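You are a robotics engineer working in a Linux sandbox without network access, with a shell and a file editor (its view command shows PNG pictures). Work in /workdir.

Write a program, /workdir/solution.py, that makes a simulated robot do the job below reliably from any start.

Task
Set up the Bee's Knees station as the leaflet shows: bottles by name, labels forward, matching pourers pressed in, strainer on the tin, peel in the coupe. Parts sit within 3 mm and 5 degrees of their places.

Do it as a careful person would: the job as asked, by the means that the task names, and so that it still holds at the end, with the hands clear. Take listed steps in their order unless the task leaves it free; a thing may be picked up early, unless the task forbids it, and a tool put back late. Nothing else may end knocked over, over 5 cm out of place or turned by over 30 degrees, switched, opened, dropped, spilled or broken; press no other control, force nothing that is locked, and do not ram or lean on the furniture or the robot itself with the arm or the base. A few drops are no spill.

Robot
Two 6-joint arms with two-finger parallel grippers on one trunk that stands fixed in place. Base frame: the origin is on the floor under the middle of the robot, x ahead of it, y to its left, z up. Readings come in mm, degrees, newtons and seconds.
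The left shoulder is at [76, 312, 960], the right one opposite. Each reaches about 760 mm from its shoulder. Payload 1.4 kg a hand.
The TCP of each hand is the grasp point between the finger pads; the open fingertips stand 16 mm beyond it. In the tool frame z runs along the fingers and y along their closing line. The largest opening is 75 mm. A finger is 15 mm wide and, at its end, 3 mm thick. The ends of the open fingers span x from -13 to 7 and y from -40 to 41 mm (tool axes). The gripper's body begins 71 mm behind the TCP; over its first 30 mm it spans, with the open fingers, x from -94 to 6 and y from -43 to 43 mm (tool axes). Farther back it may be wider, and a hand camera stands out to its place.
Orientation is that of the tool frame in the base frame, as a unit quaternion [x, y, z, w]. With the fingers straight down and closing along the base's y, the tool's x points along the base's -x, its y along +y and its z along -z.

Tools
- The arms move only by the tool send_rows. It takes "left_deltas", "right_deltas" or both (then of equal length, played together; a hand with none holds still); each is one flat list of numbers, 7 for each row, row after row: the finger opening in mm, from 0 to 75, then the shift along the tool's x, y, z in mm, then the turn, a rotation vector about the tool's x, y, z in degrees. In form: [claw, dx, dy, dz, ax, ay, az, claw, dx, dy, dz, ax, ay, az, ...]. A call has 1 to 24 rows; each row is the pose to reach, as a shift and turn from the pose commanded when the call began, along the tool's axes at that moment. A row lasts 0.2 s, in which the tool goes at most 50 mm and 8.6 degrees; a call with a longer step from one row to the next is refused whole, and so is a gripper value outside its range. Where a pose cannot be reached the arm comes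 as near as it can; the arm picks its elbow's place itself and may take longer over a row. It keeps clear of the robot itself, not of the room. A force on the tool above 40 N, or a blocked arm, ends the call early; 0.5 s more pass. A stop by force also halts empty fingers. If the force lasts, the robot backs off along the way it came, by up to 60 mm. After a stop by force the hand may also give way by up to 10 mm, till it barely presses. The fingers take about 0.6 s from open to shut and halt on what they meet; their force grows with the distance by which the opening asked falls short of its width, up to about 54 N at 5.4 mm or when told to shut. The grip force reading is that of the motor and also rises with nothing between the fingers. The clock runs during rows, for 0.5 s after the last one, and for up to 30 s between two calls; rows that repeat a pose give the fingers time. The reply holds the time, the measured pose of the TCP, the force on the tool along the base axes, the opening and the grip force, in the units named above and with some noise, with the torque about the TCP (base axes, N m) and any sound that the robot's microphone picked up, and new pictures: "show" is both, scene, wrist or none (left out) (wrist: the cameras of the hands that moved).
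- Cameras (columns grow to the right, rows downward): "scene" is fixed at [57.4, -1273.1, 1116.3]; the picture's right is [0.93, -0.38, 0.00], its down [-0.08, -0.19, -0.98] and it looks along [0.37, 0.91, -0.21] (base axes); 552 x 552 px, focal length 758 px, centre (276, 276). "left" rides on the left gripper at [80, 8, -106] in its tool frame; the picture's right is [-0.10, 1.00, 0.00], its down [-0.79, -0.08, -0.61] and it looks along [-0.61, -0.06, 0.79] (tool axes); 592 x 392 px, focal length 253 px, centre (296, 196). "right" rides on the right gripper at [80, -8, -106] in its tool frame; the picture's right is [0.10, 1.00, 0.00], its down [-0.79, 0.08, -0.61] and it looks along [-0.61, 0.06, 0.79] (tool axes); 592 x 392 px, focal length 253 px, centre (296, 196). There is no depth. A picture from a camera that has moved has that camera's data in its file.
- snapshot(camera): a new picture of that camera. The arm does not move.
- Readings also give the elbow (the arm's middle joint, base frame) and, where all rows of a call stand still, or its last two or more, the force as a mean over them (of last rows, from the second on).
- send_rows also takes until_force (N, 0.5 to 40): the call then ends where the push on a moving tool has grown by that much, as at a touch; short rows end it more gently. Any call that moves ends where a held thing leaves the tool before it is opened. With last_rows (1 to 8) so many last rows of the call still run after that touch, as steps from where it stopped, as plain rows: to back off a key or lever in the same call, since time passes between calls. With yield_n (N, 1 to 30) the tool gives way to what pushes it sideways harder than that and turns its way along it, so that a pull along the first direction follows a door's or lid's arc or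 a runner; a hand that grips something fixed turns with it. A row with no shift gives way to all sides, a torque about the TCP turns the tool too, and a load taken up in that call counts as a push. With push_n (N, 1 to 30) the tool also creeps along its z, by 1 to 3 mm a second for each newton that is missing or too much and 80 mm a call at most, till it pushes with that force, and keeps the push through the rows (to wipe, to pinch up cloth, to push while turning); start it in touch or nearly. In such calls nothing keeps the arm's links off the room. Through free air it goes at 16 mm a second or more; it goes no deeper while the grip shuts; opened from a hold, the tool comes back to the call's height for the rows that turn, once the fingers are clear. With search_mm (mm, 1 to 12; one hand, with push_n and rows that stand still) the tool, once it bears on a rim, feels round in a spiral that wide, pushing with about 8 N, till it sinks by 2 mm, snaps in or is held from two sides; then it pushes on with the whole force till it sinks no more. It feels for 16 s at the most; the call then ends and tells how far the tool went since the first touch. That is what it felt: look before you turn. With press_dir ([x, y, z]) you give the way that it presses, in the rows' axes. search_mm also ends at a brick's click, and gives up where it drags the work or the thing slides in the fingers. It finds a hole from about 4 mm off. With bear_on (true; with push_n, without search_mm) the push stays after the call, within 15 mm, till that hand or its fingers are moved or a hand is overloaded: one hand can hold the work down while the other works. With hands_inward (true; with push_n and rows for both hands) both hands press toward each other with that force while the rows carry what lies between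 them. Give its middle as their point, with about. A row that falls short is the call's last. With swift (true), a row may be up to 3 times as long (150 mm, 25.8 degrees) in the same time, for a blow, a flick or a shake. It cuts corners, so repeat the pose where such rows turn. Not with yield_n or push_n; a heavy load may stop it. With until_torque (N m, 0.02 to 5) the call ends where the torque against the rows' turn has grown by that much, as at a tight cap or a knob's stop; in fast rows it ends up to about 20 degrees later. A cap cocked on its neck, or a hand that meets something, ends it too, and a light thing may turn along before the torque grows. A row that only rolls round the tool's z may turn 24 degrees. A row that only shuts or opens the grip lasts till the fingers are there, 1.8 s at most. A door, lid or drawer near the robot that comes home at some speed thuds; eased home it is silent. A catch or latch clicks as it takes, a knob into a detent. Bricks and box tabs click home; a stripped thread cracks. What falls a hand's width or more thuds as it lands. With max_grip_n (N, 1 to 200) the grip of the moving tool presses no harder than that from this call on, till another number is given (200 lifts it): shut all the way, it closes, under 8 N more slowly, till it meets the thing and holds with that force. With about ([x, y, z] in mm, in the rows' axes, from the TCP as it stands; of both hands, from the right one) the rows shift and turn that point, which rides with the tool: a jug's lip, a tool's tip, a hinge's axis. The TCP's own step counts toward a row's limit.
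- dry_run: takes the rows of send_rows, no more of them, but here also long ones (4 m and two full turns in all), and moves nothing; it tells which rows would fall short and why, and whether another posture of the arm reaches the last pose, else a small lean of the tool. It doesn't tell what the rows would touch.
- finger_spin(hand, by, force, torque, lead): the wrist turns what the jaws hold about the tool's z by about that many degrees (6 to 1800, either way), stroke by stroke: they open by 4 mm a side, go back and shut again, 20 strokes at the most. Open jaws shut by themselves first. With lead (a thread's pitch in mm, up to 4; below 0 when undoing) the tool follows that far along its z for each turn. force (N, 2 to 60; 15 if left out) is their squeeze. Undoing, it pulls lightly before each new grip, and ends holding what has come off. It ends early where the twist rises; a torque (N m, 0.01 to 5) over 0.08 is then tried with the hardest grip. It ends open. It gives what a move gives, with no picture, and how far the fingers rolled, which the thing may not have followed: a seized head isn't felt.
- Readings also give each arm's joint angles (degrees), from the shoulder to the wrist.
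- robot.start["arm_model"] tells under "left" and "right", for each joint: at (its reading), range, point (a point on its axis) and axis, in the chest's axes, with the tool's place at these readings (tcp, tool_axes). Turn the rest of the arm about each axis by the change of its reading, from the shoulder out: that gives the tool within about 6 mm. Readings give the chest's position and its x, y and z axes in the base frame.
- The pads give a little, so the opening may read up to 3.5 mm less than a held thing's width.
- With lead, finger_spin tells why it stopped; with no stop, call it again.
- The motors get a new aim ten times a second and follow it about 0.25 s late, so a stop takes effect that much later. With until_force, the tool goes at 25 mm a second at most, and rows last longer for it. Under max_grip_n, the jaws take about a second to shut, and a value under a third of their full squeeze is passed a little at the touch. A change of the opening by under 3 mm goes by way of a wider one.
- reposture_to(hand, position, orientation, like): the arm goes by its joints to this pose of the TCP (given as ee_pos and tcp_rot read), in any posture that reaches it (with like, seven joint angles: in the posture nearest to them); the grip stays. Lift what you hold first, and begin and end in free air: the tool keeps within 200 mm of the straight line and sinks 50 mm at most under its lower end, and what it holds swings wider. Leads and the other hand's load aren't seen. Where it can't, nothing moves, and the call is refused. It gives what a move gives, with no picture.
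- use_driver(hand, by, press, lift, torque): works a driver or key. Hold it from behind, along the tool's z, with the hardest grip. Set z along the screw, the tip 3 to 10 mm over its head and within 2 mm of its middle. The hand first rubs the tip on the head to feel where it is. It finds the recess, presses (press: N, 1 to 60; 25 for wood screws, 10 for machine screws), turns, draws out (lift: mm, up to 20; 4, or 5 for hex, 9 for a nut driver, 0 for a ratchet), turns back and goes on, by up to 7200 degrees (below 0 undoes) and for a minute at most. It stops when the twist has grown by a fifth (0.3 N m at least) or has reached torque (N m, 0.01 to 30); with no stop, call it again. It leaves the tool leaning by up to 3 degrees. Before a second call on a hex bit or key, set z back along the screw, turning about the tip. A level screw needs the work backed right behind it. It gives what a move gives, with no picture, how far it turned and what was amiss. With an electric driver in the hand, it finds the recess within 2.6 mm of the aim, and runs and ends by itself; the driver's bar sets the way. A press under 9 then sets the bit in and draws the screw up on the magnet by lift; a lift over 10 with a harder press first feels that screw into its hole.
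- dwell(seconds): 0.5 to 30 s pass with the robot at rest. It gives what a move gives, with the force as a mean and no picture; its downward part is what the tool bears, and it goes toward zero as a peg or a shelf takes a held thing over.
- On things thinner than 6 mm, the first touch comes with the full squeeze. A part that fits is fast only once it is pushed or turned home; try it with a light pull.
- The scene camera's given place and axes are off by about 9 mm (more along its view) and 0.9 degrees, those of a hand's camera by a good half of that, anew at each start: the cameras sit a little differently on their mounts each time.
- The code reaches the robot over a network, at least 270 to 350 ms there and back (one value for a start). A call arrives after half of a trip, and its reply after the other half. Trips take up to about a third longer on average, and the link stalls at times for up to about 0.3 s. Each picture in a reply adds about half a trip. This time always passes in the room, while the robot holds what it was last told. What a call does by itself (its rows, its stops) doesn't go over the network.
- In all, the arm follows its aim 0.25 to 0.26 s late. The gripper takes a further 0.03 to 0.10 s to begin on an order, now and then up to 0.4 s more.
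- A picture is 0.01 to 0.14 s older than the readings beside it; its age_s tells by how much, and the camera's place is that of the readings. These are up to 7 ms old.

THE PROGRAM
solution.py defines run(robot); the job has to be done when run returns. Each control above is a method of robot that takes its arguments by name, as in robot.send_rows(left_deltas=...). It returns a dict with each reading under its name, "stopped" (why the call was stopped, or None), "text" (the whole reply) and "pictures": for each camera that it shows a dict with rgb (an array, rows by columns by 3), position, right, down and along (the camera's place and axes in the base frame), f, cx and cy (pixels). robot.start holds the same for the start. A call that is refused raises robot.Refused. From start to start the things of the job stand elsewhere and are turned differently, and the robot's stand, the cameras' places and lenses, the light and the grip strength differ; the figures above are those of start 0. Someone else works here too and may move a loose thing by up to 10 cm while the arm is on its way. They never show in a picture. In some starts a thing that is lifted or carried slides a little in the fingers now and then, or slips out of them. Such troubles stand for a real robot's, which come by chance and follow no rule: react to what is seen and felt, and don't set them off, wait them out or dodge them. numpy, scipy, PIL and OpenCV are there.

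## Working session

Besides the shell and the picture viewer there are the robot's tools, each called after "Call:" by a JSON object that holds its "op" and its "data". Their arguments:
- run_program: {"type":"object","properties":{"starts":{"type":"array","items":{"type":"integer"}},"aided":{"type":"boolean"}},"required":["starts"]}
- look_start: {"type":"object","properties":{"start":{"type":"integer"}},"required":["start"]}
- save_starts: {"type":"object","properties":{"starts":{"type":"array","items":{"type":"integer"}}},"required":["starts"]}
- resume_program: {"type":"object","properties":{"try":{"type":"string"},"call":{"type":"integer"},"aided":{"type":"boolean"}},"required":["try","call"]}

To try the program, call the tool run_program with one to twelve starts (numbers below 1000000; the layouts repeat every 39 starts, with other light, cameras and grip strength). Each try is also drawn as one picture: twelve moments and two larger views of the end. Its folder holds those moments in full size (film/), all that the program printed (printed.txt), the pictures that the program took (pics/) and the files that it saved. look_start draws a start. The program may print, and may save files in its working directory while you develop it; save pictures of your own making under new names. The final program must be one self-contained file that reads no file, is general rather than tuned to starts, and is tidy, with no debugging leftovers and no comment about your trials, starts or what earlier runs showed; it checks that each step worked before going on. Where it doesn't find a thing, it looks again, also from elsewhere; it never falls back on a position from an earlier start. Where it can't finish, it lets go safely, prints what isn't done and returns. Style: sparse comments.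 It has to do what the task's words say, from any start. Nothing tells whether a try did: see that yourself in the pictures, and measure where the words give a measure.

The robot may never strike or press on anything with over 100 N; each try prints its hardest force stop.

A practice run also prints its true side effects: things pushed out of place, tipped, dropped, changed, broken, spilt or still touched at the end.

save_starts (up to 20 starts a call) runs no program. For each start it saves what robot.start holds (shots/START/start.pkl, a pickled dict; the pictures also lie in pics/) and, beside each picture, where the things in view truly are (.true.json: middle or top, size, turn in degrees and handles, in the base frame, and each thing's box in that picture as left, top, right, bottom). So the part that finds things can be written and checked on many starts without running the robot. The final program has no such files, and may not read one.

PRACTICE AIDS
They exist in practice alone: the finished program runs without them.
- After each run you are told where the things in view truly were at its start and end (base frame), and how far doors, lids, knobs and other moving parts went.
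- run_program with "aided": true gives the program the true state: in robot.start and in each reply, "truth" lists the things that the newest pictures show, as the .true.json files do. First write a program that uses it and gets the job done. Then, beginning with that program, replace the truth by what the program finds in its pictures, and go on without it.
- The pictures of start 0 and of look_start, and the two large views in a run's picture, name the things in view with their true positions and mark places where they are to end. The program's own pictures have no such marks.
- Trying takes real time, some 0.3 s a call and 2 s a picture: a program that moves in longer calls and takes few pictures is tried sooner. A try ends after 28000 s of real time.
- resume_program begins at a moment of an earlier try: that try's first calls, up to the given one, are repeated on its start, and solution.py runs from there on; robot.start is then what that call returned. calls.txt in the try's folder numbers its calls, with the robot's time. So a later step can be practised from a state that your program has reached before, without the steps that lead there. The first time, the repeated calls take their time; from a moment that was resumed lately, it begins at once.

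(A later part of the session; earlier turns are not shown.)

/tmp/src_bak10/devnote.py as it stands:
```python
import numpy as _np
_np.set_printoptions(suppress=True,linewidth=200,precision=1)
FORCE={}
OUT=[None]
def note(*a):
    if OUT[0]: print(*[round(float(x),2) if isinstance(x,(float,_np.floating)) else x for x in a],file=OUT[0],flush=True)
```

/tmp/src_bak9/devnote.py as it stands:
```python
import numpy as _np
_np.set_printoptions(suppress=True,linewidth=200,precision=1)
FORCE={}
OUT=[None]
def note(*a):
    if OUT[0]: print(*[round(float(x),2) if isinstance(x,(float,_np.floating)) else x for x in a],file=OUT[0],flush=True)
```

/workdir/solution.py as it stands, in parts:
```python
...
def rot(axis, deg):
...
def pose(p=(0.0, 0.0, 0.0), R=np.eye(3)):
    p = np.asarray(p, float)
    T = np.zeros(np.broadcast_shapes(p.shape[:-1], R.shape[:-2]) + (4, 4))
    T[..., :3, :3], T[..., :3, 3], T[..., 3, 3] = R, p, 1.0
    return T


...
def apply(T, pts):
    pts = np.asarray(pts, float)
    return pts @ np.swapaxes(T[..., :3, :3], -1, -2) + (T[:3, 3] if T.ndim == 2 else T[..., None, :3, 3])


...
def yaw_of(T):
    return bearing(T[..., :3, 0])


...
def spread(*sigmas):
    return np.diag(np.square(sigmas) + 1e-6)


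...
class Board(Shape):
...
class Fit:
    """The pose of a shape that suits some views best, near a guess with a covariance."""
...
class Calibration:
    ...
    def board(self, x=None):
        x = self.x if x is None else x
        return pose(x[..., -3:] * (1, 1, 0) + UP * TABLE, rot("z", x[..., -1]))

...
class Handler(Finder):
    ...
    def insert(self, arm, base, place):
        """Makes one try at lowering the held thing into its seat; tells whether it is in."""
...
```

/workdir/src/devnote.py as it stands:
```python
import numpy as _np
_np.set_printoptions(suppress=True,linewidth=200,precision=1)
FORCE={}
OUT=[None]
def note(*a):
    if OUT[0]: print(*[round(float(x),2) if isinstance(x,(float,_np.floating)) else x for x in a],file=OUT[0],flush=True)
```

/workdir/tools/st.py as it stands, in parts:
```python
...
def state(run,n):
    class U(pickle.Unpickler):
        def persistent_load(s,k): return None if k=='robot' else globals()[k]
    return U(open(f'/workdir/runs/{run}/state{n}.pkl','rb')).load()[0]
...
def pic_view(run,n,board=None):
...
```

```bash
cd /workdir && sed -n 631,660p solution.py; sed -n 2077,2112p solution.py; grep -n "^def pose" -A6 solution.py; cat > /tmp/pl.py <<'E'
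import sys;sys.path.insert(0,'/workdir/tools')
from st import *
s=state('048_start1026',102)
print([k for k in vars(s)])
for k,v in vars(s).items():
    if hasattr(v,'board'): print(k,v.board.pose.round(2))
E
python /tmp/pl.py
```

```text
class Peel(Shape):
    """A strip wound about x. Its roll about that axis is kept as the winding's phase."""
    bounds = ((-16, -8, 0), (16, 8, 16))
    period, colour, spot = 180, (49, 0.6, 1.4), (0, 0, 13)
    squeeze, push = 4, 1.0
    approach, lift, hover, depth = 80.0, 70.0, 58.0, 0.0
    steep, slack, wobble, size_error = 0.9, 3.2, np.array([8, 2]), 0.04
    WIND, phase = (7.35, 12.8, 4.8, 1.7, -272.0), 3.0
    ZEST = np.array([-0.35, -0.25, 0.6])

    def tumbled(self):
        yaw, roll, shift = grid(AROUND[:18:2], AROUND[::4], np.arange(-8, 9, 4))
        return self.turn(pose(R=rot("z", yaw)) @ pose(np.outer(shift, (1, 0, 0))), rot("x", roll))

    def settle(self, T):
        roll = np.arctan2(T[2, 1], T[2, 2]) / RAD
        self.phase -= roll
        return self.turn(T, rot("x", -roll))

    def edges(self, eye):
        (r, reach, widest, taper, sweep), phase = self.WIND, self.phase
        u = np.linspace(-0.97, 0.97, 44)
        a, half = (sweep * u + phase) * RAD, widest - taper * u[:, None] ** 2
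        radial, x = np.c_[0 * a, np.sin(a), np.cos(a)], np.tile((1.0, 0, 0), (len(u), 1))
        P = reach * u[:, None] * x + r * radial + 8 * UP
        along = unit(reach / (sweep * RAD) * x + r * np.cross(radial, x))
        ray = unit(eye - P)
        face = (radial * ray).sum(1)
        rows = []
        for side in (x, -x):
    ORDER = BOTTLES + POURERS + ("tin", "strainer", "jigger", "coupe", "peel")

    def __init__(self, robot):
        shapes = {
            "board": Board(), "leaflet": Leaflet(), "holder": Holder(), "tin": Tin(), "jigger": Jigger(),
            "strainer": Strainer(), "dish": Dish(), "coupe": Coupe(),
            "gin bottle": Bottle((-0.35, 0.14), (-0.03, -0.05)), "lemon bottle": Bottle((0.11, 0.9), (-0.05, 0.2)),
            "honey bottle": Bottle((0.41, 0.25), (0.13, 0.07)),
            "green pourer": Pourer(158, 0.4), "yellow pourer": Pourer(50, 0.7), "orange pourer": Pourer(16, 0.6),
            "peel": Peel()}
        super().__init__(robot, [Thing(name, shape) for name, shape in shapes.items()])
        seats = {"strainer": ("tin", (0, 0, 110), 180), "peel": ("coupe", (0, 0, 71), 0)}
        for x, bottle, pourer, tool in zip(Board.COLUMNS, self.BOTTLES, self.POURERS, ("tin", "jigger", "coupe")):
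            seats[bottle] = "board", (x, Board.BACK, Board.FLOOR), 0
            seats[pourer] = bottle, (0, 0, Bottle.HEIGHT - Pourer.PLUG), 0
            seats[tool] = "board", (x, Board.FRONT, Board.FLOOR), 0
        self.seats = {self.things[name]: (self.things[seats[name][0]], *seats[name][1:]) for name in self.ORDER}
        self.done = []

    def todo(self):
        return [thing for thing in self.seats if thing not in self.done]

    def goals(self, thing):
        base, at, yaw = self.seats[thing]
        yaw += yaw_of(self.board.pose + base.pose * (not base.shape.round))
        turns = TURNS if thing.shape.round else TURNS[::18] if isinstance(thing.shape, Peel) else TURNS[:1]
        return pose(base.pose[:3, 3] + self.board.pose[:3, :3] @ at, rot("z", yaw)) @ turns

    def stops(self, thing):
        """A pourer or the strainer can also wait in its own seat, turned any way."""
        base = self.seats[thing][0]
        ready = isinstance(thing.shape, (Pourer, Strainer)) and base in self.done
        return super().stops(thing, [(self.goals(thing)[0], base, 0.0)] * ready)

    def in_place(self, thing, share=1.0):
        """Tells whether a thing is within that share of its tolerance."""
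55:def pose(p=(0.0, 0.0, 0.0), R=np.eye(3)):
56-    p = np.asarray(p, float)
57-    T = np.zeros(np.broadcast_shapes(p.shape[:-1], R.shape[:-2]) + (4, 4))
58-    T[..., :3, :3], T[..., :3, 3], T[..., 3, 3] = R, p, 1.0
59-    return T
60-
61-
['calibration', 'arms', 'things', 'floor', 'front', 'outline', 'hazards', 'board', 'seats', 'done']Traceback (most recent call last):
  File "/tmp/pl.py", line 6, in <module>
    if hasattr(v,'board'): print(k,v.board.pose.round(2))
                                   ^^^^^^^^^^^^
AttributeError: 'function' object has no attribute 'pose'
```

```bash
cd /workdir && cat > /tmp/pl.py <<'E'
import sys;sys.path.insert(0,'/workdir/tools')
from st import *
s=state('048_start1026',102)
b=s.board; b.pose=pose([468,-1,740],rot('z',-89))
vs=[pic_view('049_start2045',n,b) for n in (1409,1413,1417,1422,1434,1440)]
print([(v.n,round(v.q,2)) for v in vs])
peel=s.things['peel'];res=[]
for yaw in range(0,180,15):
  for ph in (0,90,180,270):
    peel.shape.phase=ph
    f=Fit(peel.shape,pose([419,-96,740+Board.FLOOR+71],rot('z',yaw)),spread(4,4,2,30,30,15),vs,[])
    res.append((f.evidence,f.quality,f.pose))
res.sort(key=lambda r:-r[0])
for e,q,T in res[:5]: print(round(e,1),round(q,2),apply(T,peel.shape.middle).round(1),round(yaw_of(T),1), round(np.degrees(np.arctan2(T[1,0],T[0,0])),1))
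print(apply(b.pose,np.array([Board.COLUMNS[2],Board.FRONT,Board.FLOOR+79])).round(1))
E
python /tmp/pl.py; cmp solution.py runs/049_start2045/solution.py && echo "final file is the tried one"
```

```text
[(1409, np.float64(0.25)), (1413, np.float64(0.33)), (1417, np.float64(0.2)), (1422, np.float64(0.22)), (1434, np.float64(0.2)), (1440, np.float64(0.35))]
155.3 0.42 [418.7 -96.6 828.3] 92.8 92.8
155.1 0.42 [418.7 -96.8 828.2] 92.7 92.7
153.7 0.42 [418.7 -96.7 828.3] 92.6 92.6
153.6 0.42 [418.7 -96.5 828.2] 92.6 92.6
152.9 0.42 [418.7 -96.9 828.2] 92.9 92.9
[419.7 -96.9 829. ]
final file is the tried one
```

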